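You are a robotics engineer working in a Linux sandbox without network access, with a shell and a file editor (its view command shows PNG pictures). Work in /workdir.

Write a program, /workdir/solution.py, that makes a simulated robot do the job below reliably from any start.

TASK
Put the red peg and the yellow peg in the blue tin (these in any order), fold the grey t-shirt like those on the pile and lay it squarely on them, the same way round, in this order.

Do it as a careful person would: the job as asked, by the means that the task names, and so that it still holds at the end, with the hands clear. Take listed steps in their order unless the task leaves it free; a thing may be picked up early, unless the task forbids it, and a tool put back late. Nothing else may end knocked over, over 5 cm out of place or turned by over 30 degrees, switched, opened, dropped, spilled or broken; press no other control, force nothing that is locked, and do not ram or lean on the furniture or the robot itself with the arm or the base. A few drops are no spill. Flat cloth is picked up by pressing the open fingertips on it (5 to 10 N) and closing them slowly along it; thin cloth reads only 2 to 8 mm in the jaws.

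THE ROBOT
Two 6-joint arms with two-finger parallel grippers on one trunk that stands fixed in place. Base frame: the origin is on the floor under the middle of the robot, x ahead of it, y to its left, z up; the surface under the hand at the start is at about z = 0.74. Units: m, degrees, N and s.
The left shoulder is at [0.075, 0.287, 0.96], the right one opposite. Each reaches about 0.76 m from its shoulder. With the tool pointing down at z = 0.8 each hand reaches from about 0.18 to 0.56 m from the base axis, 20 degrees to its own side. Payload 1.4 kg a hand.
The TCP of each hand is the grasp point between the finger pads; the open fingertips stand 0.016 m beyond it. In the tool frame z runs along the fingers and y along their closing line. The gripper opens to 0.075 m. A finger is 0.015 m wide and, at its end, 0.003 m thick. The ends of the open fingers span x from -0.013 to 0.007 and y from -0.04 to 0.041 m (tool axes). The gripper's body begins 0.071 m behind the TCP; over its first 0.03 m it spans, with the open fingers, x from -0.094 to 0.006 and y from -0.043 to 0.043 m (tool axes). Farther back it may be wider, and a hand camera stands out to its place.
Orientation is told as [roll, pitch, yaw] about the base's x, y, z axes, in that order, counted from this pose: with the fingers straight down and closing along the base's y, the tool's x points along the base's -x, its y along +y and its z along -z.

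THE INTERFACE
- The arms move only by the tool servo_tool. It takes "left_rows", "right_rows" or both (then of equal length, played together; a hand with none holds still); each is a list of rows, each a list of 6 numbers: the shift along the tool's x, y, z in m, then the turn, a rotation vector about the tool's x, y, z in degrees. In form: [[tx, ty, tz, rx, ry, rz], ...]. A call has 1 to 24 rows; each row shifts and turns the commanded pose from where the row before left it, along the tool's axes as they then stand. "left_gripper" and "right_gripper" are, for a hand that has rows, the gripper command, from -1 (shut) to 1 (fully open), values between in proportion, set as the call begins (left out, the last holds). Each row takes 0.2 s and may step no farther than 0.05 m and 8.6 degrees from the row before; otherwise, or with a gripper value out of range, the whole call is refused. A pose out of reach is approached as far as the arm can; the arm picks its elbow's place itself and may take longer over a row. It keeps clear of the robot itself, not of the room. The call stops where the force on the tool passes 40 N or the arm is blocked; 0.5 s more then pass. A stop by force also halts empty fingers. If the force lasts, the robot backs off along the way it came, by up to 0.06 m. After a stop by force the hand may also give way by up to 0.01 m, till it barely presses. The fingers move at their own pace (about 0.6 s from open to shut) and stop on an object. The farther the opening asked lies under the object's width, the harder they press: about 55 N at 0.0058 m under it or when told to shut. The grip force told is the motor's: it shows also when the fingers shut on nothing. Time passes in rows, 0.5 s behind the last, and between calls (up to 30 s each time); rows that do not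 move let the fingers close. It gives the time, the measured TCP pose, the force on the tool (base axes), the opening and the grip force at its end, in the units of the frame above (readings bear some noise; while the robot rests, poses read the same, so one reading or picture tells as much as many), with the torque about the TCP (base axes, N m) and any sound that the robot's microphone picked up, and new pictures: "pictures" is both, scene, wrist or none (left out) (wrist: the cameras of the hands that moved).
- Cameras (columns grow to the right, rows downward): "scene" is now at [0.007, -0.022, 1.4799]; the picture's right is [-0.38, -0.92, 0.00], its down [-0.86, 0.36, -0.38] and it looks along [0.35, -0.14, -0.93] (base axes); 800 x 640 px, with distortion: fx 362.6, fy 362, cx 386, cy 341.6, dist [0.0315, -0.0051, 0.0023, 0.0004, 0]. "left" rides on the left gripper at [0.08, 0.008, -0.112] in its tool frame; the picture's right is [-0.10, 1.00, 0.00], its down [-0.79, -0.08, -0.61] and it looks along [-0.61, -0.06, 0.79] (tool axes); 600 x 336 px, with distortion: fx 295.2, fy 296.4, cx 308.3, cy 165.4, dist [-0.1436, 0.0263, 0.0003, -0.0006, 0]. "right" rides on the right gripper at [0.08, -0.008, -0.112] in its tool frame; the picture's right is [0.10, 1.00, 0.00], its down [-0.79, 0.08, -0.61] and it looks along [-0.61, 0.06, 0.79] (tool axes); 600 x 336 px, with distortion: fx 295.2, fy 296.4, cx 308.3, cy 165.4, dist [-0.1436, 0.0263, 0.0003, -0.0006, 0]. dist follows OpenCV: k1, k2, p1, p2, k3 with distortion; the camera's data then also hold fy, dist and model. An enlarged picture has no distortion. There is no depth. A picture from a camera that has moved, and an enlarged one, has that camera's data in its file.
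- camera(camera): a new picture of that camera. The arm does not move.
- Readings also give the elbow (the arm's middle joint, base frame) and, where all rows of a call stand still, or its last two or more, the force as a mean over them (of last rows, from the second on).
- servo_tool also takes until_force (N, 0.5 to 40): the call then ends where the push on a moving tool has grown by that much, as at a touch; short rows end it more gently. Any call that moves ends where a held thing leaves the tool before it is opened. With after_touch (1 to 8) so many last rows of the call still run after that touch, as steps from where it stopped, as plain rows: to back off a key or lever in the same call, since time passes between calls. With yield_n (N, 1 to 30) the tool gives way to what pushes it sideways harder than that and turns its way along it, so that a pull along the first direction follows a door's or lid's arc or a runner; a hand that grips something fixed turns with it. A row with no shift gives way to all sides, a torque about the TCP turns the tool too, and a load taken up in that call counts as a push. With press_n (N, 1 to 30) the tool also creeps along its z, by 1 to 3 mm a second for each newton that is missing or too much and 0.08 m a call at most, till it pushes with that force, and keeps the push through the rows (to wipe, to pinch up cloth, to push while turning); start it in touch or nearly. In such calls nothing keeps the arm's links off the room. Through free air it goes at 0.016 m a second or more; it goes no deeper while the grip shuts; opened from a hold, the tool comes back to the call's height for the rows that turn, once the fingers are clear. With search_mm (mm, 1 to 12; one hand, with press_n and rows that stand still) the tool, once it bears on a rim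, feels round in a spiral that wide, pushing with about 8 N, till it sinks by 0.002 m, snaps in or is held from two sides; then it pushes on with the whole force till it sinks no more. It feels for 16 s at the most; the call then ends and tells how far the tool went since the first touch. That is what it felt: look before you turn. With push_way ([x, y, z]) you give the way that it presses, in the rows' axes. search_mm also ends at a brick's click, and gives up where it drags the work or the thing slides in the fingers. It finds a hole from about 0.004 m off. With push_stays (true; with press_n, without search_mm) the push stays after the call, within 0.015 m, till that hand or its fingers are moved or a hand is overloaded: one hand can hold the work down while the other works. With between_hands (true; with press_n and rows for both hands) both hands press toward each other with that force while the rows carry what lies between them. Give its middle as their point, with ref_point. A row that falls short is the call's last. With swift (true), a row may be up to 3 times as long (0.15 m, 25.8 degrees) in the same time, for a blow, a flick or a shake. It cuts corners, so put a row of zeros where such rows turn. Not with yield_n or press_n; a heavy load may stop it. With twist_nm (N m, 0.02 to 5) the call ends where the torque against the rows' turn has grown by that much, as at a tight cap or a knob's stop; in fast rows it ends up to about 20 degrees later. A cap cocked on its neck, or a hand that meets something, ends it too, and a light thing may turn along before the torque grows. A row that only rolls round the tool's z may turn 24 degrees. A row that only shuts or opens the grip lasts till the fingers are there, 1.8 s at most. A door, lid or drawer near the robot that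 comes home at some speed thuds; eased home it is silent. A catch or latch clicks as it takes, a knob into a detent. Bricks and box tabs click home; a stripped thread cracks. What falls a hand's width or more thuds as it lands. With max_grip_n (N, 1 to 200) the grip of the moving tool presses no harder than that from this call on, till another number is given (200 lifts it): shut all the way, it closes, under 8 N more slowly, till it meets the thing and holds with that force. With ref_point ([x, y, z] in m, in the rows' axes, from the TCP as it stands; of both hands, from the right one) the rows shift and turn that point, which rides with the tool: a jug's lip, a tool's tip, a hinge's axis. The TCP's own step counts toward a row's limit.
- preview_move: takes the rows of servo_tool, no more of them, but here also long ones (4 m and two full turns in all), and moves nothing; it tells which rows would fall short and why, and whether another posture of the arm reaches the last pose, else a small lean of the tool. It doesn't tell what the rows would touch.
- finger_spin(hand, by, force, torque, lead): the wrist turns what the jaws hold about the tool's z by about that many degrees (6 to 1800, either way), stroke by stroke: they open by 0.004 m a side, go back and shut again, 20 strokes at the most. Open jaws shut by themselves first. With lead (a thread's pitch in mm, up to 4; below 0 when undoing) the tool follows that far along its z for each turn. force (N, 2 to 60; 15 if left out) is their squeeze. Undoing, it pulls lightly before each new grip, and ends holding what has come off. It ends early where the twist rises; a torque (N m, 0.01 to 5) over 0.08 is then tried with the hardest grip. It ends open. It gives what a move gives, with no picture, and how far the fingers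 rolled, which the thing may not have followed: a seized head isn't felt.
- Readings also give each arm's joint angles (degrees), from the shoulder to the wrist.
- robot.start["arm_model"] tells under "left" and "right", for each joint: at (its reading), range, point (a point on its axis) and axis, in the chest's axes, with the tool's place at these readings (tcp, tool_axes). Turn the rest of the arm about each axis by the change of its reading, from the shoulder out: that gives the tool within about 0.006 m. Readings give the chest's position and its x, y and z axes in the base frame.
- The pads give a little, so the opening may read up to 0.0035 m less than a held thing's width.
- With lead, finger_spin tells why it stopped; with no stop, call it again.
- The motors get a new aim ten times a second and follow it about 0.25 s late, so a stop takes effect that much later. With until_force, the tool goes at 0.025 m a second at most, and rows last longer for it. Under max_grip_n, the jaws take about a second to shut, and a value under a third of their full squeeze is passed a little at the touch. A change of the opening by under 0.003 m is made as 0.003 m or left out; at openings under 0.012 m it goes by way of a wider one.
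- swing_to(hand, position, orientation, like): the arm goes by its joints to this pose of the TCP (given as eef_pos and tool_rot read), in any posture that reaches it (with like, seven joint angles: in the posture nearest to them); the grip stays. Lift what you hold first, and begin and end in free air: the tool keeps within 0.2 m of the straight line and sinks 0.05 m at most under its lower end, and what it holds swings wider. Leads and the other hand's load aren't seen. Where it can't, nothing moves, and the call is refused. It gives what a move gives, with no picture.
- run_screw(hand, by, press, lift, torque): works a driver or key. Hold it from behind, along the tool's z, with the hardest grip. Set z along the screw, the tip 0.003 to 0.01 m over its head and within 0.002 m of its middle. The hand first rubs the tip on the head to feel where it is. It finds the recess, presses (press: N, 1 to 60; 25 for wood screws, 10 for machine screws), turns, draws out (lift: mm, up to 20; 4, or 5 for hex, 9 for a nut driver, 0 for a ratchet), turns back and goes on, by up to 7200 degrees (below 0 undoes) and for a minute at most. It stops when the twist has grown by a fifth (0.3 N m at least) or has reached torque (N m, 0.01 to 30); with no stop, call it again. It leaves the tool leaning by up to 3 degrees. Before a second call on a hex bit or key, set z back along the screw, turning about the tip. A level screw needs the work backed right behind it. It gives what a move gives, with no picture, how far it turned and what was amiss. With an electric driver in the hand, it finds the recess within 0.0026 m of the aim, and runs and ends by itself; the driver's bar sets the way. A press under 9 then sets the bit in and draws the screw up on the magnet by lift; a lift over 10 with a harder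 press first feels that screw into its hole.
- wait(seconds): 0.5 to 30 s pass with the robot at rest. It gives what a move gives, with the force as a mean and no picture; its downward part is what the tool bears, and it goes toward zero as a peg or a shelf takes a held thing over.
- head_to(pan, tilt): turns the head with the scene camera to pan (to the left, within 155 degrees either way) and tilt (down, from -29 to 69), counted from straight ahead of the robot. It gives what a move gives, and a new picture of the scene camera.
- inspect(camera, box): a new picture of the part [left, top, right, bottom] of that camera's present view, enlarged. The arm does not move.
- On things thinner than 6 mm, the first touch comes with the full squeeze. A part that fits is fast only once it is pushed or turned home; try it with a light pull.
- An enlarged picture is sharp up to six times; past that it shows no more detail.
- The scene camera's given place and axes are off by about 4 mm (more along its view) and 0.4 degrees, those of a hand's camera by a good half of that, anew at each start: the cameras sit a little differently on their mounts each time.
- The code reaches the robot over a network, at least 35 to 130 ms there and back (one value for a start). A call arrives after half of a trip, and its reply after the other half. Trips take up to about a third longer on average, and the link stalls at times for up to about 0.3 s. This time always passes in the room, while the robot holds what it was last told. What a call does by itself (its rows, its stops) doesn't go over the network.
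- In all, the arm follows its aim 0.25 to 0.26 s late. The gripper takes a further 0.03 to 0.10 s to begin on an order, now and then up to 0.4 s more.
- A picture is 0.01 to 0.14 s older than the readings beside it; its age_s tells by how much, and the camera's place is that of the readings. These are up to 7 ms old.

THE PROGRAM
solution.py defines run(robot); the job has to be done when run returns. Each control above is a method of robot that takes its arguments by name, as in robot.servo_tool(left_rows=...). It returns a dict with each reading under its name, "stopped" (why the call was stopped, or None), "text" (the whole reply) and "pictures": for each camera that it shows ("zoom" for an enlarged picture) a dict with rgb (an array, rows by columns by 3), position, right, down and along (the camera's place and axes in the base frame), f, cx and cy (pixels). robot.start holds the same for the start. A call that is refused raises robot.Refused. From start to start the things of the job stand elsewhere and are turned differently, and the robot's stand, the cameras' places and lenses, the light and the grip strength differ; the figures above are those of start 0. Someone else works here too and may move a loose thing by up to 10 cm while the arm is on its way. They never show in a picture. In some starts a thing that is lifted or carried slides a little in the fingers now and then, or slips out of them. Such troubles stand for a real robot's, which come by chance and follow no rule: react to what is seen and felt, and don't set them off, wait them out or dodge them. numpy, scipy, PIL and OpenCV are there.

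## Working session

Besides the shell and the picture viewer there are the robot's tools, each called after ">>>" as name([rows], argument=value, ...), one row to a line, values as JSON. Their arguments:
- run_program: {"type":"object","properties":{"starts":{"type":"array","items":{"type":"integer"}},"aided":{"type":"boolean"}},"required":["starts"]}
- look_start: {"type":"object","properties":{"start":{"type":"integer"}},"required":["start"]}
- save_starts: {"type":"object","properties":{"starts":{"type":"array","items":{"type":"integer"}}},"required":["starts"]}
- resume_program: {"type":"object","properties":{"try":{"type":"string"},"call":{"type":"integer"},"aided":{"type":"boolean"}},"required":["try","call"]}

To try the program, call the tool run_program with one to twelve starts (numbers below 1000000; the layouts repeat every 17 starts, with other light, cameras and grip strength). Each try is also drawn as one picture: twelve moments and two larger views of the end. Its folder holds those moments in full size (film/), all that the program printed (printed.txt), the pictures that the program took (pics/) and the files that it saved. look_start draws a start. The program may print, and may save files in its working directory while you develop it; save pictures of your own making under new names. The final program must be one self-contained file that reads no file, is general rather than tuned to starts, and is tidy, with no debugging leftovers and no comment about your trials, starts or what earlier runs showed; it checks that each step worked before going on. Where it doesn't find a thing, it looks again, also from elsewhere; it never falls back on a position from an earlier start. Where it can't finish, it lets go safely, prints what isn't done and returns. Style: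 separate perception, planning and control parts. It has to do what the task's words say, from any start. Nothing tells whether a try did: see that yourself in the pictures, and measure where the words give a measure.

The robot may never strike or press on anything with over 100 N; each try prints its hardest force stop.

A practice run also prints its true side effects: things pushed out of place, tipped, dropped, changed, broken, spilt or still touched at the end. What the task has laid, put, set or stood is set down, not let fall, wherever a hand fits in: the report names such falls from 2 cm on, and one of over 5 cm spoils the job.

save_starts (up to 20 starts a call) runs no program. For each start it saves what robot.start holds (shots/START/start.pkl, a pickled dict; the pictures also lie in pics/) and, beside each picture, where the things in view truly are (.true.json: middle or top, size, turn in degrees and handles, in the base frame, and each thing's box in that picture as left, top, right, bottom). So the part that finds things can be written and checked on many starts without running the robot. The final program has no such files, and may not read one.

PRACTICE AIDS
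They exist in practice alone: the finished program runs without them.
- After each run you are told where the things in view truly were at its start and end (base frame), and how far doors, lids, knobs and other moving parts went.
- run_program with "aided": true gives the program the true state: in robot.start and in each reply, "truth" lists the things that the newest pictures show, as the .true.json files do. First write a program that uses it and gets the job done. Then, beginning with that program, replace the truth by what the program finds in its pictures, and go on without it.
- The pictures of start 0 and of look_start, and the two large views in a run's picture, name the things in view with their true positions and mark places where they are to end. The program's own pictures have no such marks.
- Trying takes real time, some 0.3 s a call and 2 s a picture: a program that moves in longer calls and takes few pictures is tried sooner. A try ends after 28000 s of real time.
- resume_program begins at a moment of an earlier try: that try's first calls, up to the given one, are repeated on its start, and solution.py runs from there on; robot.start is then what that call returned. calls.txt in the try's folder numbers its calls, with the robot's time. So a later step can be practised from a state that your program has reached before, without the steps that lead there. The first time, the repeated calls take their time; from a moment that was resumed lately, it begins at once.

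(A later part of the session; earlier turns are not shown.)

```bash
cd /workdir && cat src/2_see.py
```

```text
# ======================================================================================
# Perception
# ======================================================================================

def disc(radius):
    size = 2 * max(1, int(round(radius))) + 1
    return cv2.getStructuringElement(cv2.MORPH_ELLIPSE, (size, size))


def opened(mask, radius):
    return cv2.morphologyEx(mask.astype(np.uint8), cv2.MORPH_OPEN, disc(radius)) > 0


def closed(mask, radius):
    return cv2.morphologyEx(mask.astype(np.uint8), cv2.MORPH_CLOSE, disc(radius)) > 0


def grown(mask, radius):
    return cv2.dilate(mask.astype(np.uint8), disc(radius)) > 0


def contours(mask, least=30):
    """The outer contours of a mask's patches of at least so many pixels, largest first."""
    found, _ = cv2.findContours(mask.astype(np.uint8), cv2.RETR_EXTERNAL, cv2.CHAIN_APPROX_NONE)
    found = sorted(found, key=cv2.contourArea, reverse=True)
    return [contour[:, 0] for contour in found if cv2.contourArea(contour) >= least]


def enclosing_box(points):
    """The smallest rectangle round points, with its u along the longer side."""
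    centre, size, angle = cv2.minAreaRect(np.float32(points * 1000))
    yaw = angle if size[0] >= size[1] else angle + 90
    return Box(np.array(centre) / 1000, wrap(yaw, 180), np.sort(size)[::-1] / 1000)


class Picture:
    """A camera's picture, with its geometry and with the colours that tell the things apart.

    Colours are ratios between channels and are counted from the green table's, so they hold
    in shadow and under a colour cast.
    """

    def __init__(self, data):
        self.position = np.array(data["position"], float)
        self.axes = np.array([data["right"], data["down"], data["along"]], float)
        self.focal = np.array([data["f"], data.get("fy", data["f"])], float)
        self.centre = np.array([data["cx"], data["cy"]], float)
        self.lens = np.array(data.get("dist", np.zeros(5)), float)
        smooth = cv2.GaussianBlur(np.float32(data["rgb"]), (0, 0), 1.0)
        red, green, blue = np.moveaxis(np.log(smooth + 6), -1, 0)
        self.shape, self.brightness = red.shape, red
        greenness = green - (red + blue) / 2
        sample = (greenness > 0.15) & (greenness < 0.35) & (red < green)
        if not sample.any():
            sample = np.ones(self.shape, bool)
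        greenness, reddish, yellowish = (channel - np.median(channel[sample])
                                         for channel in (greenness, red - green, green - blue))
        self.table = opened((greenness > -0.11) & (reddish < 0.25), 1)
        self.masks = {"red": (reddish > 0.55) & (reddish - 1.3 * yellowish > 0.55),
                      "yellow": (yellowish > 0.3) & (reddish > 0.12) & (greenness > 0.02),
                      "blue": (reddish + yellowish < -0.33) & (reddish < 0.03)}

    def project(self, points):
        local = (np.asarray(points, float) - self.position) @ self.axes.T
        x, y = np.moveaxis(local[..., :2] / np.maximum(local[..., 2:], 1e-3), -1, 0)
        k1, k2, p1, p2, k3 = self.lens
        r2 = np.minimum(x * x + y * y, 3)
        gain = 1 + r2 * (k1 + r2 * (k2 + r2 * k3))
        bent = [x * gain + 2 * p1 * x * y + p2 * (r2 + 2 * x * x),
                y * gain + 2 * p2 * x * y + p1 * (r2 + 2 * y * y)]
        return np.stack(bent, axis=-1) * self.focal + self.centre

    def rays(self, pixels):
        flat = (np.reshape(pixels, (-1, 1, 2)) - self.centre) / self.focal
        return at_height(cv2.undistortPoints(flat, np.eye(3), self.lens)[:, 0], 1) @ self.axes

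    def on_level(self, pixels, z):
        """Where the pixels' rays meet the level z."""
        rays = self.rays(pixels)
        reach = (z - self.position[2]) / np.minimum(rays[:, 2:], -0.02)
        return self.position[:2] + rays[:, :2] * reach

    def pixels_per_metre(self, point):
        return self.focal[0] / max((point - self.position) @ self.axes[2], 0.05)

    def sample(self, image, points):
        """An image's values at the pixels of points; zero outside the picture."""
        rows_columns = self.project(points)[:, ::-1].T
        return ndimage.map_coordinates(np.float32(image), rows_columns, order=1)

    def filled(self, pixels):
        mask = np.zeros(self.shape, np.uint8)
        cv2.fillPoly(mask, [np.int32(pixels)], 1)
        return mask > 0

    def table_top(self):
        """The part of the picture that the table spans, with what lies on it."""
        patches = contours(opened(self.table, 3), least=0.01 * self.table.size)
        if not patches:
            return np.zeros(self.shape, bool)
        return self.filled(cv2.convexHull(np.vstack(patches)))

    def without_border(self, mask, width=4):
        inner = np.zeros(self.shape, bool)
        inner[width:-width, width:-width] = True
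        return mask & inner


# ---------------------------------------------------------------------------- pegs and tin

def peg_patches(picture, colour):
    """Patches of a peg's colour, as boxes on the table."""
    mask = opened(closed(picture.masks[colour] & picture.table_top(), 2), 1)
    return [enclosing_box(picture.on_level(contour, TABLE + PEG_SIZE[2] / 2))
            for contour in contours(mask)]


def find_peg(picture, colour):
    """The peg of that colour, lying free on the table."""
    pegs = [box for box in peg_patches(picture, colour)
            if 0.055 < box.size[0] < 0.125 and 0.008 < box.size[1] < 0.05]
    return min(pegs, key=lambda box: abs(box.size[0] - PEG_SIZE[0]), default=None)


def tin_shell(tin):
    """Points round the tin's foot and rim."""
    half = TIN_INSIDE / 2 + TIN_WALL
    corner = half - [(0, 0.008), (0.0024, 0.0024), (0.008, 0)]
    ring = tin.to_base(np.vstack([corner * signs for signs in ((1, 1), (1, -1), (-1, 1), (-1, -1))]))
    return np.vstack([at_height(ring, TABLE), at_height(ring, TIN_RIM)])


def silhouette(picture, points):
    pixels = picture.project(points)
    return pixels[cv2.convexHull(np.float32(pixels), returnPoints=False)[:, 0]]


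def find_tin(picture):
    """The inside of the blue tin, from a picture of the scene camera."""
    best, best_share = None, 0.55
    for contour in contours(closed(opened(picture.masks["blue"], 1), 2), least=150):
        rough = enclosing_box(picture.on_level(contour, (TABLE + TIN_RIM) / 2))
        if not 0.08 < rough.size[1] <= rough.size[0] < 0.19:
            continue
        edge = contour[::max(1, len(contour) // 100)]
        unit = picture.pixels_per_metre(at_height(rough.origin, TABLE))

        def misfit(place):
            shell = tin_shell(Frame(place[:2], place[2]))
            return signed_distance(silhouette(picture, shell), edge) / unit

        for yaw in (-65, -20, 25, 70):
            place = robust_fit(misfit, [*rough.origin, yaw], [0.02, 0.02, 30], (0.006, 0.002))
            share = np.mean(np.exp(-(misfit(place) / 0.003) ** 2))
            if share > best_share:
                best, best_share = Box(place[:2], wrap(place[2], 180), TIN_INSIDE), share
    return best


def peg_is_in_tin(picture, colour, tin):
    """Whether the peg shows within the tin's rim, and nowhere across it."""
    rim = picture.project(at_height(tin.polygon, TIN_RIM))
    unit = picture.pixels_per_metre(at_height(tin.origin, TIN_RIM))
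    pixels = np.argwhere(opened(picture.masks[colour], 1))[:, ::-1]
    if not len(pixels):
        return False
    gaps = signed_distance(rim, pixels) / unit
    inside, across = np.sum(gaps < 0), np.sum((gaps > 0.004) & (gaps < 0.04))
    return inside / unit ** 2 > 1e-4 and across < 0.03 * inside


# ---------------------------------------------------------------------------- cloth

@dataclass(frozen=True)
class Outline:
    """A patch of cloth: all of its contour, and the points of it that border on bare table."""
    contour: np.ndarray
    edge: np.ndarray
    z: float

    @property
    def area(self):
        return cv2.contourArea(np.float32(self.contour))

    @property
    def middle(self):
        moments = cv2.moments(np.float32(self.contour))
        return np.array([moments["m10"], moments["m01"]]) / moments["m00"]

    def extreme(self, way):
        """The point that lies farthest that way."""
        reach = self.contour @ way
        return self.contour[reach > reach.max() - 0.002].mean(axis=0)


def cloth_outlines(picture, z, least_on_table=0.4):
    """The light patches on the table that are large enough for a garment."""
    unit = picture.pixels_per_metre(np.array([0.45, -0.2, TABLE]))
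    top = picture.table_top()
    weight = np.float32(picture.table)
    blur = (int(0.3 * unit) | 1,) * 2
    table_brightness = cv2.blur(picture.brightness * weight, blur) / (cv2.blur(weight, blur) + 1e-6)
    dark = opened(~picture.table & (picture.brightness < table_brightness), 0.012 * unit)
    coloured = grown(opened(np.any(list(picture.masks.values()), axis=0), 0.002 * unit), 2)
    cloth = opened(top & ~picture.table & ~grown(dark, 2) & ~coloured, 0.004 * unit)
    bordering = picture.without_border(grown(picture.table, 2) & ~grown(~top, 0.004 * unit))
    outlines = []
    for contour in contours(cloth, least=0.012 * unit ** 2):
        contour = contour[::max(1, int(0.003 * unit))]
        points = picture.on_level(contour, z)
        on_table = bordering[contour[:, 1], contour[:, 0]]
        if on_table.mean() > least_on_table:
            outlines.append(Outline(points, points[on_table], z))
    return outlines


def outline_near(picture, place, z):
    outlines = [outline for outline in cloth_outlines(picture, z)
                if signed_distance(outline.contour, place)[0] < 0.05]
    return min(outlines, key=lambda outline: distance(outline.middle, place), default=None)


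def share_on(polygon, points):
    """The share of points that lie on the polygon's outline."""
    return np.mean(np.abs(signed_distance(polygon, points)) < 0.007)


EDGE_SCALES = (0.03, 0.01, 0.003)


def find_flat_shirt(picture):
    """The frame at the middle of the flat shirt's hem, and the shirt's outline."""
    polygon = shirt_polygon()
    for outline in cloth_outlines(picture, TABLE + LAYER):
        if outline.area < 0.12:
            continue
        place = robust_fit(
            lambda p: signed_distance(polygon, Frame(p[:2], p[2]).to_own(outline.edge)),
            [*(outline.middle - [SHIRT_LENGTH / 2, 0]), 0], [0.1, 0.1, 30], EDGE_SCALES)
        shirt = Frame(place[:2], place[2])
        if share_on(polygon, shirt.to_own(outline.edge)) > 0.5:
            return shirt, outline
    return None


def find_half_folded_shirt(picture, expected):
    """The shirt's frame, its outline, and the v of its left fold at hem and shoulder."""
    outline = outline_near(picture, expected.to_base([SHIRT_LENGTH / 2, 0]), TABLE + LAYER)
    if outline is None:
        return None
    fold = FOLDED_SIZE[1] / 2
    place = robust_fit(
        lambda p: signed_distance(shirt_polygon(p[3:]), Frame(p[:2], p[2]).to_own(outline.edge)),
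        [*expected.origin, expected.yaw, fold, fold], [0.05, 0.05, 15, 0.02, 0.02], EDGE_SCALES)
    shirt, left_fold = Frame(place[:2], place[2]), place[3:]
    if share_on(shirt_polygon(left_fold), shirt.to_own(outline.edge)) < 0.4:
        return None
    return shirt, outline, left_fold


def fit_box(outline, expected):
    """The rectangle along an outline; of its ways round, the one nearest the expected."""
    rough = enclosing_box(outline.contour)
    period = 180 if expected.size[0] > 1.5 * expected.size[1] else 90
    yaw = expected.yaw + wrap(rough.yaw - expected.yaw, period)
    place = robust_fit(
        lambda p: signed_distance(Box(p[:2], p[2], p[3:]).polygon, outline.edge),
        [*outline.middle, yaw, *expected.size], [0.05, 0.05, 20, 0.03, 0.03], (0.03, 0.012, 0.005))
    return Box(place[:2], place[2], place[3:])


def find_bundle(picture, expected, z):
    """The rectangle and the outline of the folded shirt."""
    outline = outline_near(picture, expected.origin, z)
    return None if outline is None else (fit_box(outline, expected), outline)


def find_pile(picture, shirt_at):
    """The rectangle and the outline of the pile, which is apart from the shirt being folded."""
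    piles = []
    for outline in cloth_outlines(picture, PILE_TOP - 0.008):
        if signed_distance(outline.contour, shirt_at)[0] < 0:
            continue
        box = fit_box(outline, Box(outline.middle, 0, FOLDED_SIZE))
        if np.abs(box.size - FOLDED_SIZE).max() < 0.035 and share_on(box.polygon, outline.edge) > 0.5:
            middle = box.to_base([(FOLDED_SIZE[0] - box.size[0]) / 3, 0])   # its collar end slopes away
            piles.append((Box(middle, box.yaw, FOLDED_SIZE), outline))
    return min(piles, key=lambda pile: distance(pile[0].origin, shirt_at), default=None)


def find_hem(picture, expected):
    """The frame at the middle of a strip's near end; the hands may hide the rest of the strip."""
    edges = [outline.edge for outline in cloth_outlines(picture, TABLE + 2 * LAYER, least_on_table=0.1)]
    points = np.vstack([np.zeros((0, 2))] + edges)
    points = points[(np.abs(expected.to_own(points) - [0.03, 0]) < [0.13, 0.16]).all(axis=1)]
    if len(points) < 40:
        return None

    def misfit(place):
        end = np.array([(0, 0.5), (0, -0.5), (1, -0.5), (1, 0.5)]) * [1, place[3]]
        return signed_distance(end, Frame(place[:2], place[2]).to_own(points))

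    nearest = expected.to_base([np.percentile(expected.to_own(points)[:, 0], 15), 0])
    place = robust_fit(misfit, [*nearest, expected.yaw, 0.2], [0.03, 0.03, 6, 0.03], (0.02, 0.006))
    return Frame(place[:2], place[2]) if np.mean(np.abs(misfit(place)) < 0.01) > 0.5 else None


# ---------------------------------------------------------------------------- from a hand

# Where a hand's own fingers show in its camera, as shares of the picture's width and height.
FINGERS_IN_VIEW = np.array([(0.41, 0.33), (0.625, 0.33), (0.83, 0.74), (0.83, 1), (0.2, 1), (0.2, 0.74)])
SHUT_FINGERS_IN_VIEW = np.array([(0.47, 0.35), (0.565, 0.35), (0.71, 0.76), (0.72, 1), (0.31, 1), (0.32, 0.76)])


def seen_from(error, tip, points):
    """Points as the readings place them for a hand that is off by error (shift, then turn)."""
    turn = Rotation.from_rotvec(error[3:], degrees=True).as_matrix()
    return (points - tip - error[:3]) @ turn + tip


def hand_error(picture, tip, outline, radius):
    """How far a hand's fingertips truly lie from tip, by where its camera shows an outline."""
    near = np.linalg.norm(outline.edge - tip[:2], axis=1) < radius
    points = at_height(outline.edge[near], outline.z)
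    table = np.uint8(closed(picture.table, 2))
    gaps = cv2.distanceTransform(table, cv2.DIST_L2, 5) - cv2.distanceTransform(1 - table, cv2.DIST_L2, 5)
    gaps = cv2.GaussianBlur(gaps, (0, 0), 1.5)
    in_view = picture.without_border(~picture.filled(FINGERS_IN_VIEW * picture.shape[::-1]), 12)
    points = points[picture.sample(in_view, points) > 0.5]
    if len(points) < 12:
        return None

    def misfit(error):
        pixels = picture.project(seen_from(error, tip, points))
        return ndimage.map_coordinates(gaps, pixels[:, ::-1].T, order=1, mode="nearest")

    error = robust_fit(misfit, np.zeros(6), [0.008] * 3 + [3.5] * 3, (20, 10, 5, 2.5))
    trusted = np.mean(np.abs(misfit(error)) < 4) > 0.4 and np.abs(error[:3]).max() < 0.03
    return error[:3] if trusted else None


def tin_from_hand(picture, tip, expected):
    """The tin, placed as the readings of the hand whose camera shows it would place it."""
    blue = closed(opened(picture.masks["blue"], 1), 2)
    hidden = (grown(picture.masks["red"] | picture.masks["yellow"], 3)
              | picture.filled(SHUT_FINGERS_IN_VIEW * picture.shape[::-1]))
    parts = contours(blue & picture.table_top(), least=150)
    if not parts:
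        return None
    pixels = np.vstack(parts)
    hull = cv2.convexHull(pixels)[:, 0]
    edge = pixels[signed_distance(np.float64(hull), pixels) > -2]
    edge = edge[picture.without_border(~hidden)[edge[:, 1], edge[:, 0]]]
    if len(edge) < 40:
        return None
    edge = edge[::max(1, len(edge) // 150)]
    rough = picture.on_level(hull.mean(axis=0), (TABLE + TIN_RIM) / 2)[0]

    def misfit(place):
        shell = seen_from(np.r_[0, 0, place[3:], 0], tip, tin_shell(Frame(place[:2], place[2])))
        return signed_distance(silhouette(picture, shell), edge)

    best, best_share = None, 0.5
    for guess in (expected.origin, rough):
        place = robust_fit(misfit, [*guess, expected.yaw, 0, 0, 0],
                           [0.03, 0.03, 10, 0.006, 3, 3], (20, 6, 2))
        share = np.mean(np.abs(misfit(place)) < 2.5)
        if share > best_share:
            best, best_share = Box(place[:2], place[2], TIN_INSIDE), share + 0.1
    return best


def peg_in_hand(picture, colour, middle, along):
    """How far the held peg's middle lies from that point, along the peg; None if not seen."""
    parts = contours(closed(opened(picture.masks[colour], 1), 3), least=100)
    if not parts:
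        return None
    across = np.cross(along, picture.position - middle)
    normal = np.cross(across, along)
    rays = picture.rays(np.vstack(parts))
    points = picture.position + rays * ((middle - picture.position) @ normal / (rays @ normal))[:, None]
    points = points[np.abs((points - middle) @ across) < 0.02 * np.linalg.norm(across)]
    if not len(points):
        return None
    ends = np.percentile((points - middle) @ along, [1, 99])
    return float(ends.mean()) if abs(ends[1] - ends[0] - PEG_SIZE[0]) < 0.035 else None


class Eyes:
    """Takes the scene camera's pictures, and looks again when a thing is not found."""

    HEAD_POSES = ((-20, 62), (0, 55), (-40, 55))

    def __init__(self, robot):
        self.robot = robot
        self.head = None
        self.overview = None

    def whole(self, head=HEAD_POSES[0]):
        if head == self.head:
            reply = self.robot.camera(camera="scene")
        else:
            reply = self.robot.head_to(pan=head[0], tilt=head[1])
        self.head, self.overview = head, Picture(reply["pictures"]["scene"])
        return self.overview

    def close_up(self, place, radius):
        if self.head != self.HEAD_POSES[0]:
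            self.whole()
        ring = at_height([place[:2] + radius * direction(a) for a in range(0, 360, 30)], TABLE)
        pixels = self.overview.project(ring)
        limit = np.array(self.overview.shape[::-1])
        low = np.clip(pixels.min(axis=0), 0, limit - 60)
        high = np.clip(pixels.max(axis=0), low + 60, limit)
        reply = self.robot.inspect(camera="scene", box=[int(x) for x in (*low, *high)])
        return Picture(reply["pictures"]["zoom"])

    def pictures(self, place, radius):
        if place is not None:
            yield self.close_up(place, radius)
        for head in self.HEAD_POSES:
            yield self.whole(head)

    def find(self, name, finder, place=None, radius=0.35):
        """What finder makes of the first picture that shows the thing."""
        for picture in self.pictures(place, radius):
            found = finder(picture)
            if found is not None:
                return found
        raise Setback(f"the {name} was not found")
```

```bash
cd /workdir && cat src/3_plan.py
```

```text
# ======================================================================================
# Planning
# ======================================================================================

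UPPER_ARM, FOREARM, ELBOW_OFFSET = 0.264, 0.2522, 13.8
WRIST_LINK, WRIST_TO_TCP = 0.074, np.array([0.044, 0, 0.1663])
# The outermost points of a hand in its tool frame: its camera, then its body's corners.
HAND_CORNERS = np.array([(x, side * y, z) for x, y, z in
                         ((0.097, 0.01, -0.128), (-0.092, 0.061, -0.061), (0.005, 0.061, -0.059))
                         for side in (-1, 1)])
HAND_CAMERA, CAMERA_RADIUS = np.array([0.08, 0, -0.112]), 0.035
WRIST_ROOM = 0.145          # between a wrist and the other arm
TRAVEL_HEIGHT = 0.85
GOOD_MARGIN = 10


def azimuth(hand, point):
    return heading(np.asarray(point)[:2] - SHOULDER[hand][:2])


def sag(hand, tip):
    """How far a stretched arm hangs below its readings."""
    return np.array([0, 0, -0.03 * max(0.0, distance(tip, SHOULDER[hand]) - 0.3)])


def grid(*ranges):
    return [values.ravel() for values in np.meshgrid(*ranges, indexing="ij")]


def reach_margin(hand, tcp, axes):
    """The least of the mm left to the arm's full stretch and the degrees left to a joint's stop."""
    wrist = tcp - axes @ WRIST_TO_TCP - SHOULDER[hand]
    radius = np.linalg.norm(wrist[..., :2], axis=-1)
    outward = at_height(wrist[..., :2] / radius[..., None], 0)
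    fingers, back = axes[..., 2], -axes[..., 0]
    pitch = np.arctan2(-(fingers * outward).sum(-1), -fingers[..., 2])
    sideways = np.arcsin(np.clip(np.cross(outward, fingers)[..., 2], -1, 1))
    ahead = np.cos(pitch)[..., None] * outward - np.sin(pitch)[..., None] * [0, 0, 1]
    roll = np.arctan2((back * np.cross(ahead, fingers)).sum(-1), (back * ahead).sum(-1))
    out, up = radius + WRIST_LINK * np.sin(pitch) - 0.02, wrist[..., 2] + WRIST_LINK * np.cos(pitch)
    span = np.hypot(out, up)

    def angle_between(a, b, opposite):
        return np.arccos(np.clip((a * a + b * b - opposite ** 2) / (2 * a * b), -1, 1))

    shoulder = np.degrees(np.arctan2(out, up) - angle_between(UPPER_ARM, span, FOREARM))
    elbow = 180 - np.degrees(angle_between(UPPER_ARM, FOREARM, span)) + ELBOW_OFFSET
    bend = 180 + np.degrees(pitch) - shoulder - elbow
    return np.min([1000 * (UPPER_ARM + FOREARM - span), 175 - elbow, 88 - np.abs(bend),
                   88 - np.abs(np.degrees(sideways)), 118 - np.abs(np.degrees(roll))], axis=0)


def hand_corners(tcp, axes):
    return tcp[..., None, :] + np.einsum("...ij,kj->...ki", axes, HAND_CORNERS)


def plate_clearance(tcp, axes):
    x, y, z = np.moveaxis(hand_corners(tcp, axes), -1, 0)
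    return np.max([x - PLATE_FRONT, z - PLATE_TOP, np.abs(y) - PLATE_HALF_WIDTH], axis=0).min(axis=-1)


def table_clearance(tcp, axes):
    camera = (tcp + axes @ HAND_CAMERA)[..., 2] - CAMERA_RADIUS
    return np.minimum(camera, hand_corners(tcp, axes)[..., 2].min(axis=-1) - 0.012) - TABLE


def shortfall(hand, tcp, axes, margin=GOOD_MARGIN):
    """By how much poses miss being well within reach and clear all round; zero if they don't."""
    clearance = np.minimum(plate_clearance(tcp, axes) - 0.014, table_clearance(tcp, axes))
    return np.maximum(0, margin - reach_margin(hand, tcp, axes)) + 1000 * np.maximum(0, -clearance)


def hand_pose(hand, tip, yaw, tilt, roll=0.0, level=False, partner=None, under=None):
    """The workable pose with the fingertips at tip that is nearest to these angles.

    With level, the roll is kept, so that both fingertips meet the cloth. With partner, the
    place of the other hand's fingertips, the hand keeps to its own half of the room between.
    With under, the pose of the other hand, the wrist keeps clear of the arm that reaches past.
    """
    tip = np.asarray(tip, float)
    turns, tilts, rolls = grid(np.arange(-45, 46, 5), np.arange(-24, 49, 2),
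                               [0] if level else np.arange(-32, 33, 4))
    axes = tool_axes(yaw + turns, tilt + tilts, roll + rolls)
    tcp = tip - tip_offset(axes)
    cost = (turns / 12) ** 2 + (tilts / 12) ** 2 + (rolls / 10) ** 2 + shortfall(hand, tcp, axes)
    if partner is not None:
        across = (hand_corners(tcp, axes) - tip)[..., :2] @ direction(heading(partner[:2] - tip[:2]))
        cost += 1000 * np.maximum(0, across.max(axis=1) - distance(partner, tip) / 2)
    if under is not None:
        arm = Frame(SHOULDER[OTHER[hand]][:2], azimuth(OTHER[hand], under.tcp - under.axes @ WRIST_TO_TCP))
        cost += 1000 * np.maximum(0, WRIST_ROOM - SIDE[hand] * arm.to_own(tcp - axes @ WRIST_TO_TCP)[:, 1])
    return Pose(tip, axes[np.argmin(cost)])


def within_reach(hand, pose):
    """The pose, drawn towards the shoulder and away from the plate as far as needed."""
    inward = -0.004 * at_height(direction(azimuth(hand, pose.tip)), 0)
    while distance(pose.tip, SHOULDER[hand]) > 0.3 and reach_margin(hand, pose.tcp, pose.axes) < 4:
        pose = pose.shifted(inward)
    while plate_clearance(pose.tcp, pose.axes) < 0.01:
        pose = pose.shifted([0.003, 0, 0.002])
    return pose


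def route(hand, start, goal, height=TRAVEL_HEIGHT, steps=8):
    """A way up to a free height, round the shoulder without swinging wide, and down to the goal."""
    def polar(pose):
        bearing = azimuth(hand, pose.tip)
        yaw, tilt, roll = pose.angles
        return np.array([bearing, distance(pose.tip, SHOULDER[hand]), max(pose.tip[2], height),
                         wrap(yaw - bearing), tilt, roll])

    poses, side = [], SIDE[hand]
    widest = max(side * start.tip[1], side * goal.tip[1], 0.45)
    for bearing, radius, z, yaw, tilt, roll in np.linspace(polar(start), polar(goal), steps + 1):
        outward = side * direction(bearing)[1]
        if outward > 0:
            radius = min(radius, (widest - side * SHOULDER[hand][1]) / outward)
        tip = at_height(SHOULDER[hand][:2] + radius * direction(bearing), z)
        poses.append(within_reach(hand, Pose(tip, tool_axes(bearing + yaw, tilt, roll))))
    return poses + [goal]


# Where the arms hide nothing from the scene camera.
PARKED = {"left": Pose(np.array([0.25, 0.42, 0.985]), tool_axes(20, 10)),
          "right": Pose(np.array([0.07, -0.57, 0.965]), tool_axes(-88, 10))}


# ---------------------------------------------------------------------------- pegs

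@dataclass(frozen=True)
class HeldPeg:
    """A peg's middle and its axes (along, across, up), in the tool frame."""
    middle: np.ndarray
    axes: np.ndarray

    @staticmethod
    def taken(peg, pose):
        yaw = pose.angles[0]
        along = direction(yaw + wrap(peg.yaw - yaw, 180))
        lengthwise = at_height(direction(yaw), 0)
        reach = (peg.origin - pose.tcp[:2]) @ along
        middle = reach * lengthwise + [0, 0, TABLE + PEG_SIZE[2] / 2 - pose.tcp[2]]
        axes = np.array([lengthwise, np.cross([0, 0, 1], lengthwise), [0, 0, 1]])
        return HeldPeg(middle @ pose.axes, axes @ pose.axes)

    @property
    def corners(self):
        signs = np.transpose(grid((-1, 1), (-1, 1), (-1, 1)))
        return self.middle + (signs * PEG_SIZE / 2) @ self.axes

    def slid(self, by):
        return HeldPeg(self.middle + by * self.axes[0], self.axes)


def plan_peg_grasp(hand, peg, tin):
    """A grasp across the peg; the farther the tin, the flatter, and the nearer to one end."""
    far = distance(tin.origin, SHOULDER[hand])
    tilt = np.interp(far, [0.5, 0.6, 0.7], [10, 22, 30])
    from_middle = np.interp(far, [0.6, 0.74], [0, 0.022])
    yaws, tilts, rolls = grid((peg.yaw, peg.yaw + 180), np.arange(0, 41, 2), np.arange(-20, 21, 4))
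    axes = tool_axes(yaws, tilts, rolls)
    fingers = axes[:, :, 2]
    beyond = fingers[:, :2] * (PEG_SIZE[2] / 2 - 0.003) / -fingers[:, 2:]
    tips = at_height(peg.origin - from_middle * direction(yaws).T + beyond, TABLE + 0.003)
    tcp = tips - tip_offset(axes)
    best = np.argmin(((tilts - tilt) / 12) ** 2 + (rolls / 5) ** 2
                     + (wrap(yaws - azimuth(hand, peg.origin)) / 60) ** 2
                     + shortfall(hand, tcp, axes) + shortfall(hand, tcp + [0, 0, 0.04], axes, 2))
    return Pose(tips[best], axes[best])


def plan_peg_release(hand, tin, held, lane):
    """The pose that brings the held peg lowest and clearest into the tin; lane picks its half."""
    turns, tilts, nearer, aside = grid(np.arange(-45, 46, 5), np.arange(8, 65, 2),
                                       np.arange(0, 0.03, 0.004), np.arange(0, 0.017, 0.004))
    yaws = azimuth(hand, tin.origin) + turns
    axes = tool_axes(yaws, tilts)
    along, across = direction(yaws).T, direction(yaws + 90).T
    spots = tin.origin - nearer[:, None] * along + lane * aside[:, None] * across
    footprint = np.stack([spots + a * PEG_SIZE[0] / 2 * along + b * PEG_SIZE[1] / 2 * across
                          for a in (-1, 1) for b in (-1, 1)], axis=1)
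    room = (TIN_INSIDE / 2 - np.abs(tin.to_own(footprint))).min(axis=(1, 2))

    fingers = np.transpose(grid([0.007], [-0.016, 0.016], np.arange(0.016, -0.07, -0.006)))
    tcp = at_height(spots, TIN_FLOOR) - axes @ held.middle
    points = tcp[:, None] + np.einsum("nij,kj->nki", axes, np.vstack([held.corners, fingers]))
    inside = (np.abs(tin.to_own(points)) < TIN_INSIDE / 2 - 0.002).all(axis=-1)
    fall = (np.where(inside, TIN_FLOOR, TIN_RIM) + 0.004 - points[..., 2]).max(axis=1)
    fall += np.maximum(0, -0.008 - table_clearance(tcp + fall[:, None] * [0, 0, 1], axes))
    tcp[:, 2] += fall
    stretch = np.maximum(0, 6 - reach_margin(hand, tcp, axes))
    best = np.argmax(1000 * (np.minimum(room, 0.013) + 0.25 * aside - 0.15 * fall) - stretch)
    return Pose(tcp[best] + tip_offset(axes[best]) - 0.005 * at_height(along[best], 0), axes[best])


def plan_tin_lookout(hand, tin, release):
    """A pose over the tin's near side from which the hand's camera sees the tin round the fingers."""
    yaw, tilt, _ = release.angles
    back = min(0.05 * np.tan(np.radians(min(tilt + 30, 80))), 0.125)
    return hand_pose(hand, at_height(tin.origin - back * direction(yaw), TIN_RIM + 0.035), yaw, tilt - 3)


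# ---------------------------------------------------------------------------- folding

# Where the sides are pinched, in the shirt's frame (left side).
SLEEVE_GRIP, HEM_GRIP = np.array([0.37, 0.262]), np.array([0.03, 0.173])
SIDE_OPENING, EDGE_OPENING = 0.04, 0.055
FOLD_ANGLES = (90, 120, 150, 170)


def plan_work_place(shirt, tin):
    """Where the shirt is to lie for folding: both hands reach both sides, clear of the tin."""
    fold = FOLDED_SIZE[1] / 2
    sleeve_v = SLEEVE_GRIP[1] - 0.014 - 2 * fold
    reached = (("left", (SLEEVE_GRIP[0], -sleeve_v)), ("left", HEM_GRIP * [1, -1]),
               ("right", (SLEEVE_GRIP[0], sleeve_v)))
    nearest = max(PLATE_FRONT + 0.065, shirt.origin[0] - 0.02)
    options = []
    for x, y in zip(*grid(nearest + np.arange(0, 0.021, 0.005), np.arange(-0.2, 0.1, 0.005))):
        place = Frame(np.array([x, y]), 0.0)
        cost = sum(max(0, distance(place.to_base(point), SHOULDER[hand]) - 0.58) ** 2
                   for hand, point in reached)
        pull = place.origin - shirt.origin
        cost += 3 * max(0, 2.2 * pull[0] - pull[1]) ** 2     # a pull at the side must go sideways
        if tin is not None:
            corners = place.to_own(tin_shell(tin))
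            strip = Box(np.array([SHIRT_LENGTH / 2 - 0.01, -0.2]), 0, np.array([SHIRT_LENGTH - 0.02, 0.4 + 2 * fold]))
            cost += 100 * max(0, 0.025 - signed_distance(strip.polygon, corners).min()) ** 2
        options.append((cost, place))
    return min(options, key=lambda option: option[0])[1]


def hanging_loss(height, tautness=0.12):
    """How much nearer than its length a dragged cloth's edge is when it is held that high."""
    length = np.sqrt(height ** 2 + 2 * tautness * height)
    return length - tautness * np.arcsinh(length / tautness)


def held_spot(frame, pinch, opening, middle):
    """The spot that a pinch holds, in a frame: what lay under the finger nearer the cloth's middle."""
    way = direction(pinch.angles[0] + 90)
    return frame.to_own(pinch.tip[:2] + opening / 2 * way * np.sign(way @ (middle - pinch.tip[:2])))


def flap_arc(shirt, held, fold_v, angles):
    """The points through which a held spot of the shirt passes over the fold line."""
    radius = held[1] - fold_v
    return [at_height(shirt.to_base([held[0], fold_v + radius * direction(angle)[0]]),
                      TABLE + 0.006 + 0.87 * abs(radius) * direction(angle)[1]) for angle in angles]


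def hand_path(hand, tips, first, last, under=None):
    """Poses through tips, with the hand's angles going over from first to last."""
    angles = np.linspace(first, last, len(tips) + 1)[1:]
    return [hand_pose(hand, tip, *wanted, under=other)
            for tip, wanted, other in zip(tips, angles, under or [None] * len(tips))]


def plan_side_pinches(shirt, hand):
    """The pinches on that hand's side of the shirt: the other hand's at the hem, its own at the sleeve."""
    sleeve_angles, hem_angles = {"left": ((-18, 20), (0, -25)), "right": ((18, 22), (-45, 20))}[hand]
    sleeve_tip, hem_tip = at_height(shirt.to_base([SLEEVE_GRIP, HEM_GRIP] * np.array([1, SIDE[hand]])), TABLE)
    sleeve = hand_pose(hand, sleeve_tip, *sleeve_angles, level=True)
    return {OTHER[hand]: hand_pose(OTHER[hand], hem_tip, *hem_angles, level=True, under=sleeve), hand: sleeve}


def plan_side_fold(shirt, place, side, pinches, folds):
    """Lift a side, drag the shirt to its place by it, and fold it in at the v of hem and sleeve."""
    sign, middle = SIDE[side], shirt.to_base([SHIRT_LENGTH / 2, 0])
    hem_angles = {"left": ((5, -5, 35), (5, -5, 45)), "right": RIGHT_HEM}[side]
    sleeve_angles = ((-15 * sign, 28, 0), (-30 * sign, 40, 0))
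    paths = {}
    for hand, fold, height, loss, taut, (dragging, laying) in (
            (side, folds[1] - 0.002 * sign, 0.115, 0.021, 0.007, sleeve_angles),
            (OTHER[side], folds[0] - 0.002 * sign, 0.04, 0.004, 0.002, hem_angles)):
        held = held_spot(shirt, pinches[hand], SIDE_OPENING, middle) + [taut, 0]
        start = pinches[hand].tip[:2] - sign * hanging_loss(height) * shirt.axes[1]
        drag = at_height(np.linspace(start, place.to_base(held - [0, sign * loss]), 3), TABLE + height)
        path = []
        for tips, first, last in ((drag, pinches[hand].angles, dragging),
                                  (flap_arc(place, held, fold, FOLD_ANGLES), dragging, laying)):
            under = paths[side][len(path):] if hand == "left" != side else None
            path += hand_path(hand, tips, first, last, under)
        paths[hand] = path
    return paths


def plan_pull_nearer(strip, outline):
    """The right hand's stroke, near the hem, that brings the shoulders within reach; None if they are."""
    shift = max(corner[0] for corner in shoulder_corners(strip, outline).values()) - SHOULDER_REACH
    if shift < 0.015:
        return None
    shift = np.array([-shift - 0.008, 0])
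    hem = strip.corner((-1, 0))
    start = hem + max(0.06, PLATE_FRONT + 0.075 - shift[0] - hem[0]) * strip.axes[0]
    end = hand_pose("right", at_height(start + shift, TABLE + 0.006), strip.yaw, -10, level=True)
    return {"right": [end.shifted(at_height(-shift, 0)), end]}


def shoulder_corners(strip, outline):
    return {hand: outline.extreme(direction(strip.yaw + 55 * side)) for hand, side in SIDE.items()}


def edge_pinch(hand, point, outward, tilt, inside=0.012, lean=7, partner=None):
    """A pinch over a thick edge: one finger on the table outside it and one on the cloth."""
    bearing = azimuth(hand, point)
    yaw = bearing + wrap(heading(outward) + 90 - bearing, 180)
    outer_finger = np.sign(direction(yaw + 90) @ outward)
    tip = at_height(point - inside * outward, TABLE + 0.008)
    return hand_pose(hand, tip, yaw, tilt, -lean * outer_finger, level=True, partner=partner)


def plan_shoulder_pinches(strip, outline):
    corners = shoulder_corners(strip, outline)
    return {hand: edge_pinch(hand, corners[hand] - FROM_SIDE * side * strip.axes[1],
                             direction(strip.yaw + SPLAY * side), 25, INSIDE, LEAN, corners[OTHER[hand]])
            for hand, side in SIDE.items()}


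def plan_both_hands(frame, profile, half_span, angles):
    """Paths side by side along a frame's u; profile and the left hand's angles go by waypoint."""
    return {hand: [hand_pose(hand, at_height(frame.to_base([u, side * half_span]), z),
                             side * yaw + frame.yaw, tilt, side * roll,
                             partner=frame.to_base([u, -side * half_span]))
                   for (u, z), (yaw, tilt, roll) in zip(profile, angles)]
            for hand, side in SIDE.items()}


def plan_turning_stroke(bundle, goal):
    """Both hands' poses as they press near opposite corners and turn the bundle to goal."""
    turn = goal.yaw - bundle.yaw
    way = [Frame(origin, bundle.yaw + turn * share)
           for origin, share in zip(np.linspace(bundle.origin, goal.origin, 5), np.linspace(0, 1, 5))]
    spots = np.transpose(grid((-1, 1), (-1, 1))) * (bundle.size / 2 - TURN_INSET)
    left = max(spots, key=lambda spot: way[2].to_base(spot)[1])
    paths = {}
    for hand, spot in (("left", left), ("right", -left)):
        yaw = azimuth(hand, way[2].to_base(spot)) - way[2].yaw
        paths[hand] = [hand_pose(hand, at_height(place.to_base(spot), TABLE + 0.012), yaw + place.yaw, 10,
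                                 partner=place.to_base(-spot)) for place in way]
    return paths
```

```bash
cd /workdir && cat src/4_act.py
```

```text
# ======================================================================================
# Control
# ======================================================================================

class Arms:
    """Moves the hands. Poses are true ones: the readings' known error is allowed for."""

    MOST_ROWS = 24

    def __init__(self, robot):
        self.robot, self.reply = robot, robot.start
        self.error = {hand: np.zeros(3) for hand in SIDE}

    def reading(self, hand):
        roll, pitch, yaw = self.reply[hand + "_tool_rot"]
        axes = tool_axes(yaw, -pitch, roll)
        return Pose(np.array(self.reply[hand + "_eef_pos"]) + tip_offset(axes), axes)

    def pose(self, hand):
        read = self.reading(hand)
        return read.shifted(self.error[hand] + sag(hand, read.tip))

    def opening(self, hand):
        return self.reply[hand + "_grip_width"]

    def holds(self, hand):
        return self.opening(hand) > 0.0008

    def correct(self, hand, shift):
        """Take note that the fingertips truly lie that far from where they are read."""
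        read = self.reading(hand)
        self.error[hand] = shift - sag(hand, read.tip)

    def look(self, hand):
        return Picture(self.robot.camera(camera=hand)["pictures"][hand])

    def _play(self, rows, grips, **options):
        """Play the rows; tell how many were done before one fell short."""
        grips = {hand + "_gripper": float(np.clip(2 * width / FULL_OPENING - 1, -1, 1))
                 for hand, width in (grips or {}).items()}
        count = len(next(iter(rows.values())))
        for first in range(0, count, self.MOST_ROWS):
            part = {hand + "_rows": rows[hand][first:first + self.MOST_ROWS] for hand in rows}
            self.reply = self.robot.servo_tool(**part, **grips, **options)
            stopped = self.reply["stopped"]
            if stopped and "left the tool" in stopped:
                return count
            if stopped:
                raise Setback(f"a move was stopped ({stopped})")
            short = re.search(r"as far as the arm can: row (\d+)", self.reply["text"])
            if short:
                return first + int(short.group(1)) - 1
        return count

    def _rows(self, stages, step, turn):
        """The rows from where the hands have got to through the stages, and each row's stage."""
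        now = {hand: self.reading(hand) for hand in stages[0]}
        rows, stage_of_row = {hand: [] for hand in now}, []
        for index, stage in enumerate(stages):
            goals = {hand: goal.shifted(-self.error[hand] - sag(hand, goal.tip))
                     for hand, goal in stage.items()}
            count = int(np.ceil(max(max(np.linalg.norm(goal.tcp - now[hand].tcp) / step,
                                        np.linalg.norm(now[hand].turn_to(goal)) / turn, 1)
                                    for hand, goal in goals.items())))
            for hand, goal in goals.items():
                poses = [now[hand].towards(goal, share) for share in np.linspace(0, 1, count + 1)]
                rows[hand] += [np.r_[(b.tcp - a.tcp) @ a.axes, a.turn_to(b)].tolist()
                               for a, b in zip(poses, poses[1:])]
            stage_of_row += [index] * count
            now = goals
        return rows, stage_of_row

    def follow(self, paths, step=0.025, turn=7.0, grips=None, rest=0, **options):
        """Move the hands through their poses together; a pose that they can't reach is left out."""
        stages = [dict(zip(paths, goals)) for goals in zip(*paths.values())]
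        while stages:
            rows, stage_of_row = self._rows(stages, step, turn)
            done = self._play({hand: rows[hand] + [[0] * 6] * rest for hand in rows}, grips, **options)
            stages = stages[stage_of_row[done] + 1:] if done < len(stage_of_row) else []
        for hand, path in paths.items():
            if np.linalg.norm(self.pose(hand).tip - path[-1].tip) > 0.04:
                raise Setback(f"the {hand} hand did not get where it was sent")

    def go(self, goals, **options):
        self.follow({hand: [goal] for hand, goal in goals.items()}, **options)

    def settle(self, goals):
        """Take out what the soft joints have left of the way to the goals."""
        if any(np.linalg.norm(self.pose(hand).tip - goal.tip) > 0.003 for hand, goal in goals.items()):
            self.go(goals)

    def stay(self, hands, rows=1, grips=None, **options):
        self._play({hand: [[0] * 6] * rows for hand in hands}, grips, **options)

    def travel(self, goals, height=TRAVEL_HEIGHT, step=0.04, grips=None):
        paths = {hand: route(hand, self.pose(hand), goal, height) for hand, goal in goals.items()}
        self.follow(paths, step=step, turn=8.0, grips=grips)

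    def park(self):
        self.error = {hand: np.zeros(3) for hand in SIDE}
        away = {hand: pose for hand, pose in PARKED.items()
                if np.linalg.norm(self.pose(hand).tip - pose.tip) > 0.03}
        if away:
            self.travel(away)

    def pressing(self, hand, force):
        """The options of a call that keeps the hand pressed down."""
        return {"press_n": force, "push_way": (-self.reading(hand).axes[2]).tolist()}

    def touch_down(self, hand, pose, force):
        """Bring the fingertips down on what lies at the pose, till they sink no more."""
        self.go({hand: pose.raised(0.004)}, rest=3, **self.pressing(hand, force))
        for _ in range(4):
            before = self.pose(hand).tip[2]
            self.stay([hand], 2, **self.pressing(hand, force))
            if before - self.pose(hand).tip[2] < 0.003:
                return
        raise Setback(f"the {hand} hand found nothing to press on")

    def pinch(self, hand, pose, opening):
        """Press the open fingertips on cloth and close them along it; tell whether they hold."""
        self.go({hand: pose.raised(0.016)}, grips={hand: opening}, rest=1)
        for _ in range(2):
            if distance(self.pose(hand).tip, pose.tip) > 0.004:
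                self.go({hand: pose.raised(0.014)}, rest=1)
        self.touch_down(hand, pose, 7)
        self.error[hand][2] += TABLE + 0.003 - self.pose(hand).tip[2]
        for width in (0.03, 0.012):
            if width < opening - 0.015:
                self.stay([hand], grips={hand: width}, **self.pressing(hand, 7))
        self.stay([hand], grips={hand: 0})
        return self.holds(hand)

    def rise(self, shifts):
        """Shift the hands a little, each its own way, and lift them clear."""
        paths = {}
        for hand, shift in shifts.items():
            out = self.pose(hand).shifted(at_height(shift, 0.008))
            paths[hand] = [within_reach(hand, out), hand_pose(hand, out.raised(0.06).tip, *out.angles)]
        self.follow(paths)

    def let_go(self, aways, opening=0.028):
        """Open the hands and draw them out of the cloth."""
        self.stay(aways, grips={hand: opening for hand in aways})
        self.rise(aways)

    def push_along(self, paths, opening, force=6):
        """Press the open fingertips on folded cloth and take it along the paths over the table."""
        self.travel({hand: path[0].raised(0.025) for hand, path in paths.items()},
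                    grips={hand: opening for hand in paths})
        for hand, path in paths.items():
            self.touch_down(hand, path[0], force)
        offsets = {hand: self.pose(hand).tip - path[0].tip for hand, path in paths.items()}
        self.follow({hand: [pose.shifted(offsets[hand]) for pose in path[1:]] for hand, path in paths.items()},
                    step=0.015, turn=6.0, press_n=force)
        self.rise({hand: np.zeros(2) for hand in paths})
```

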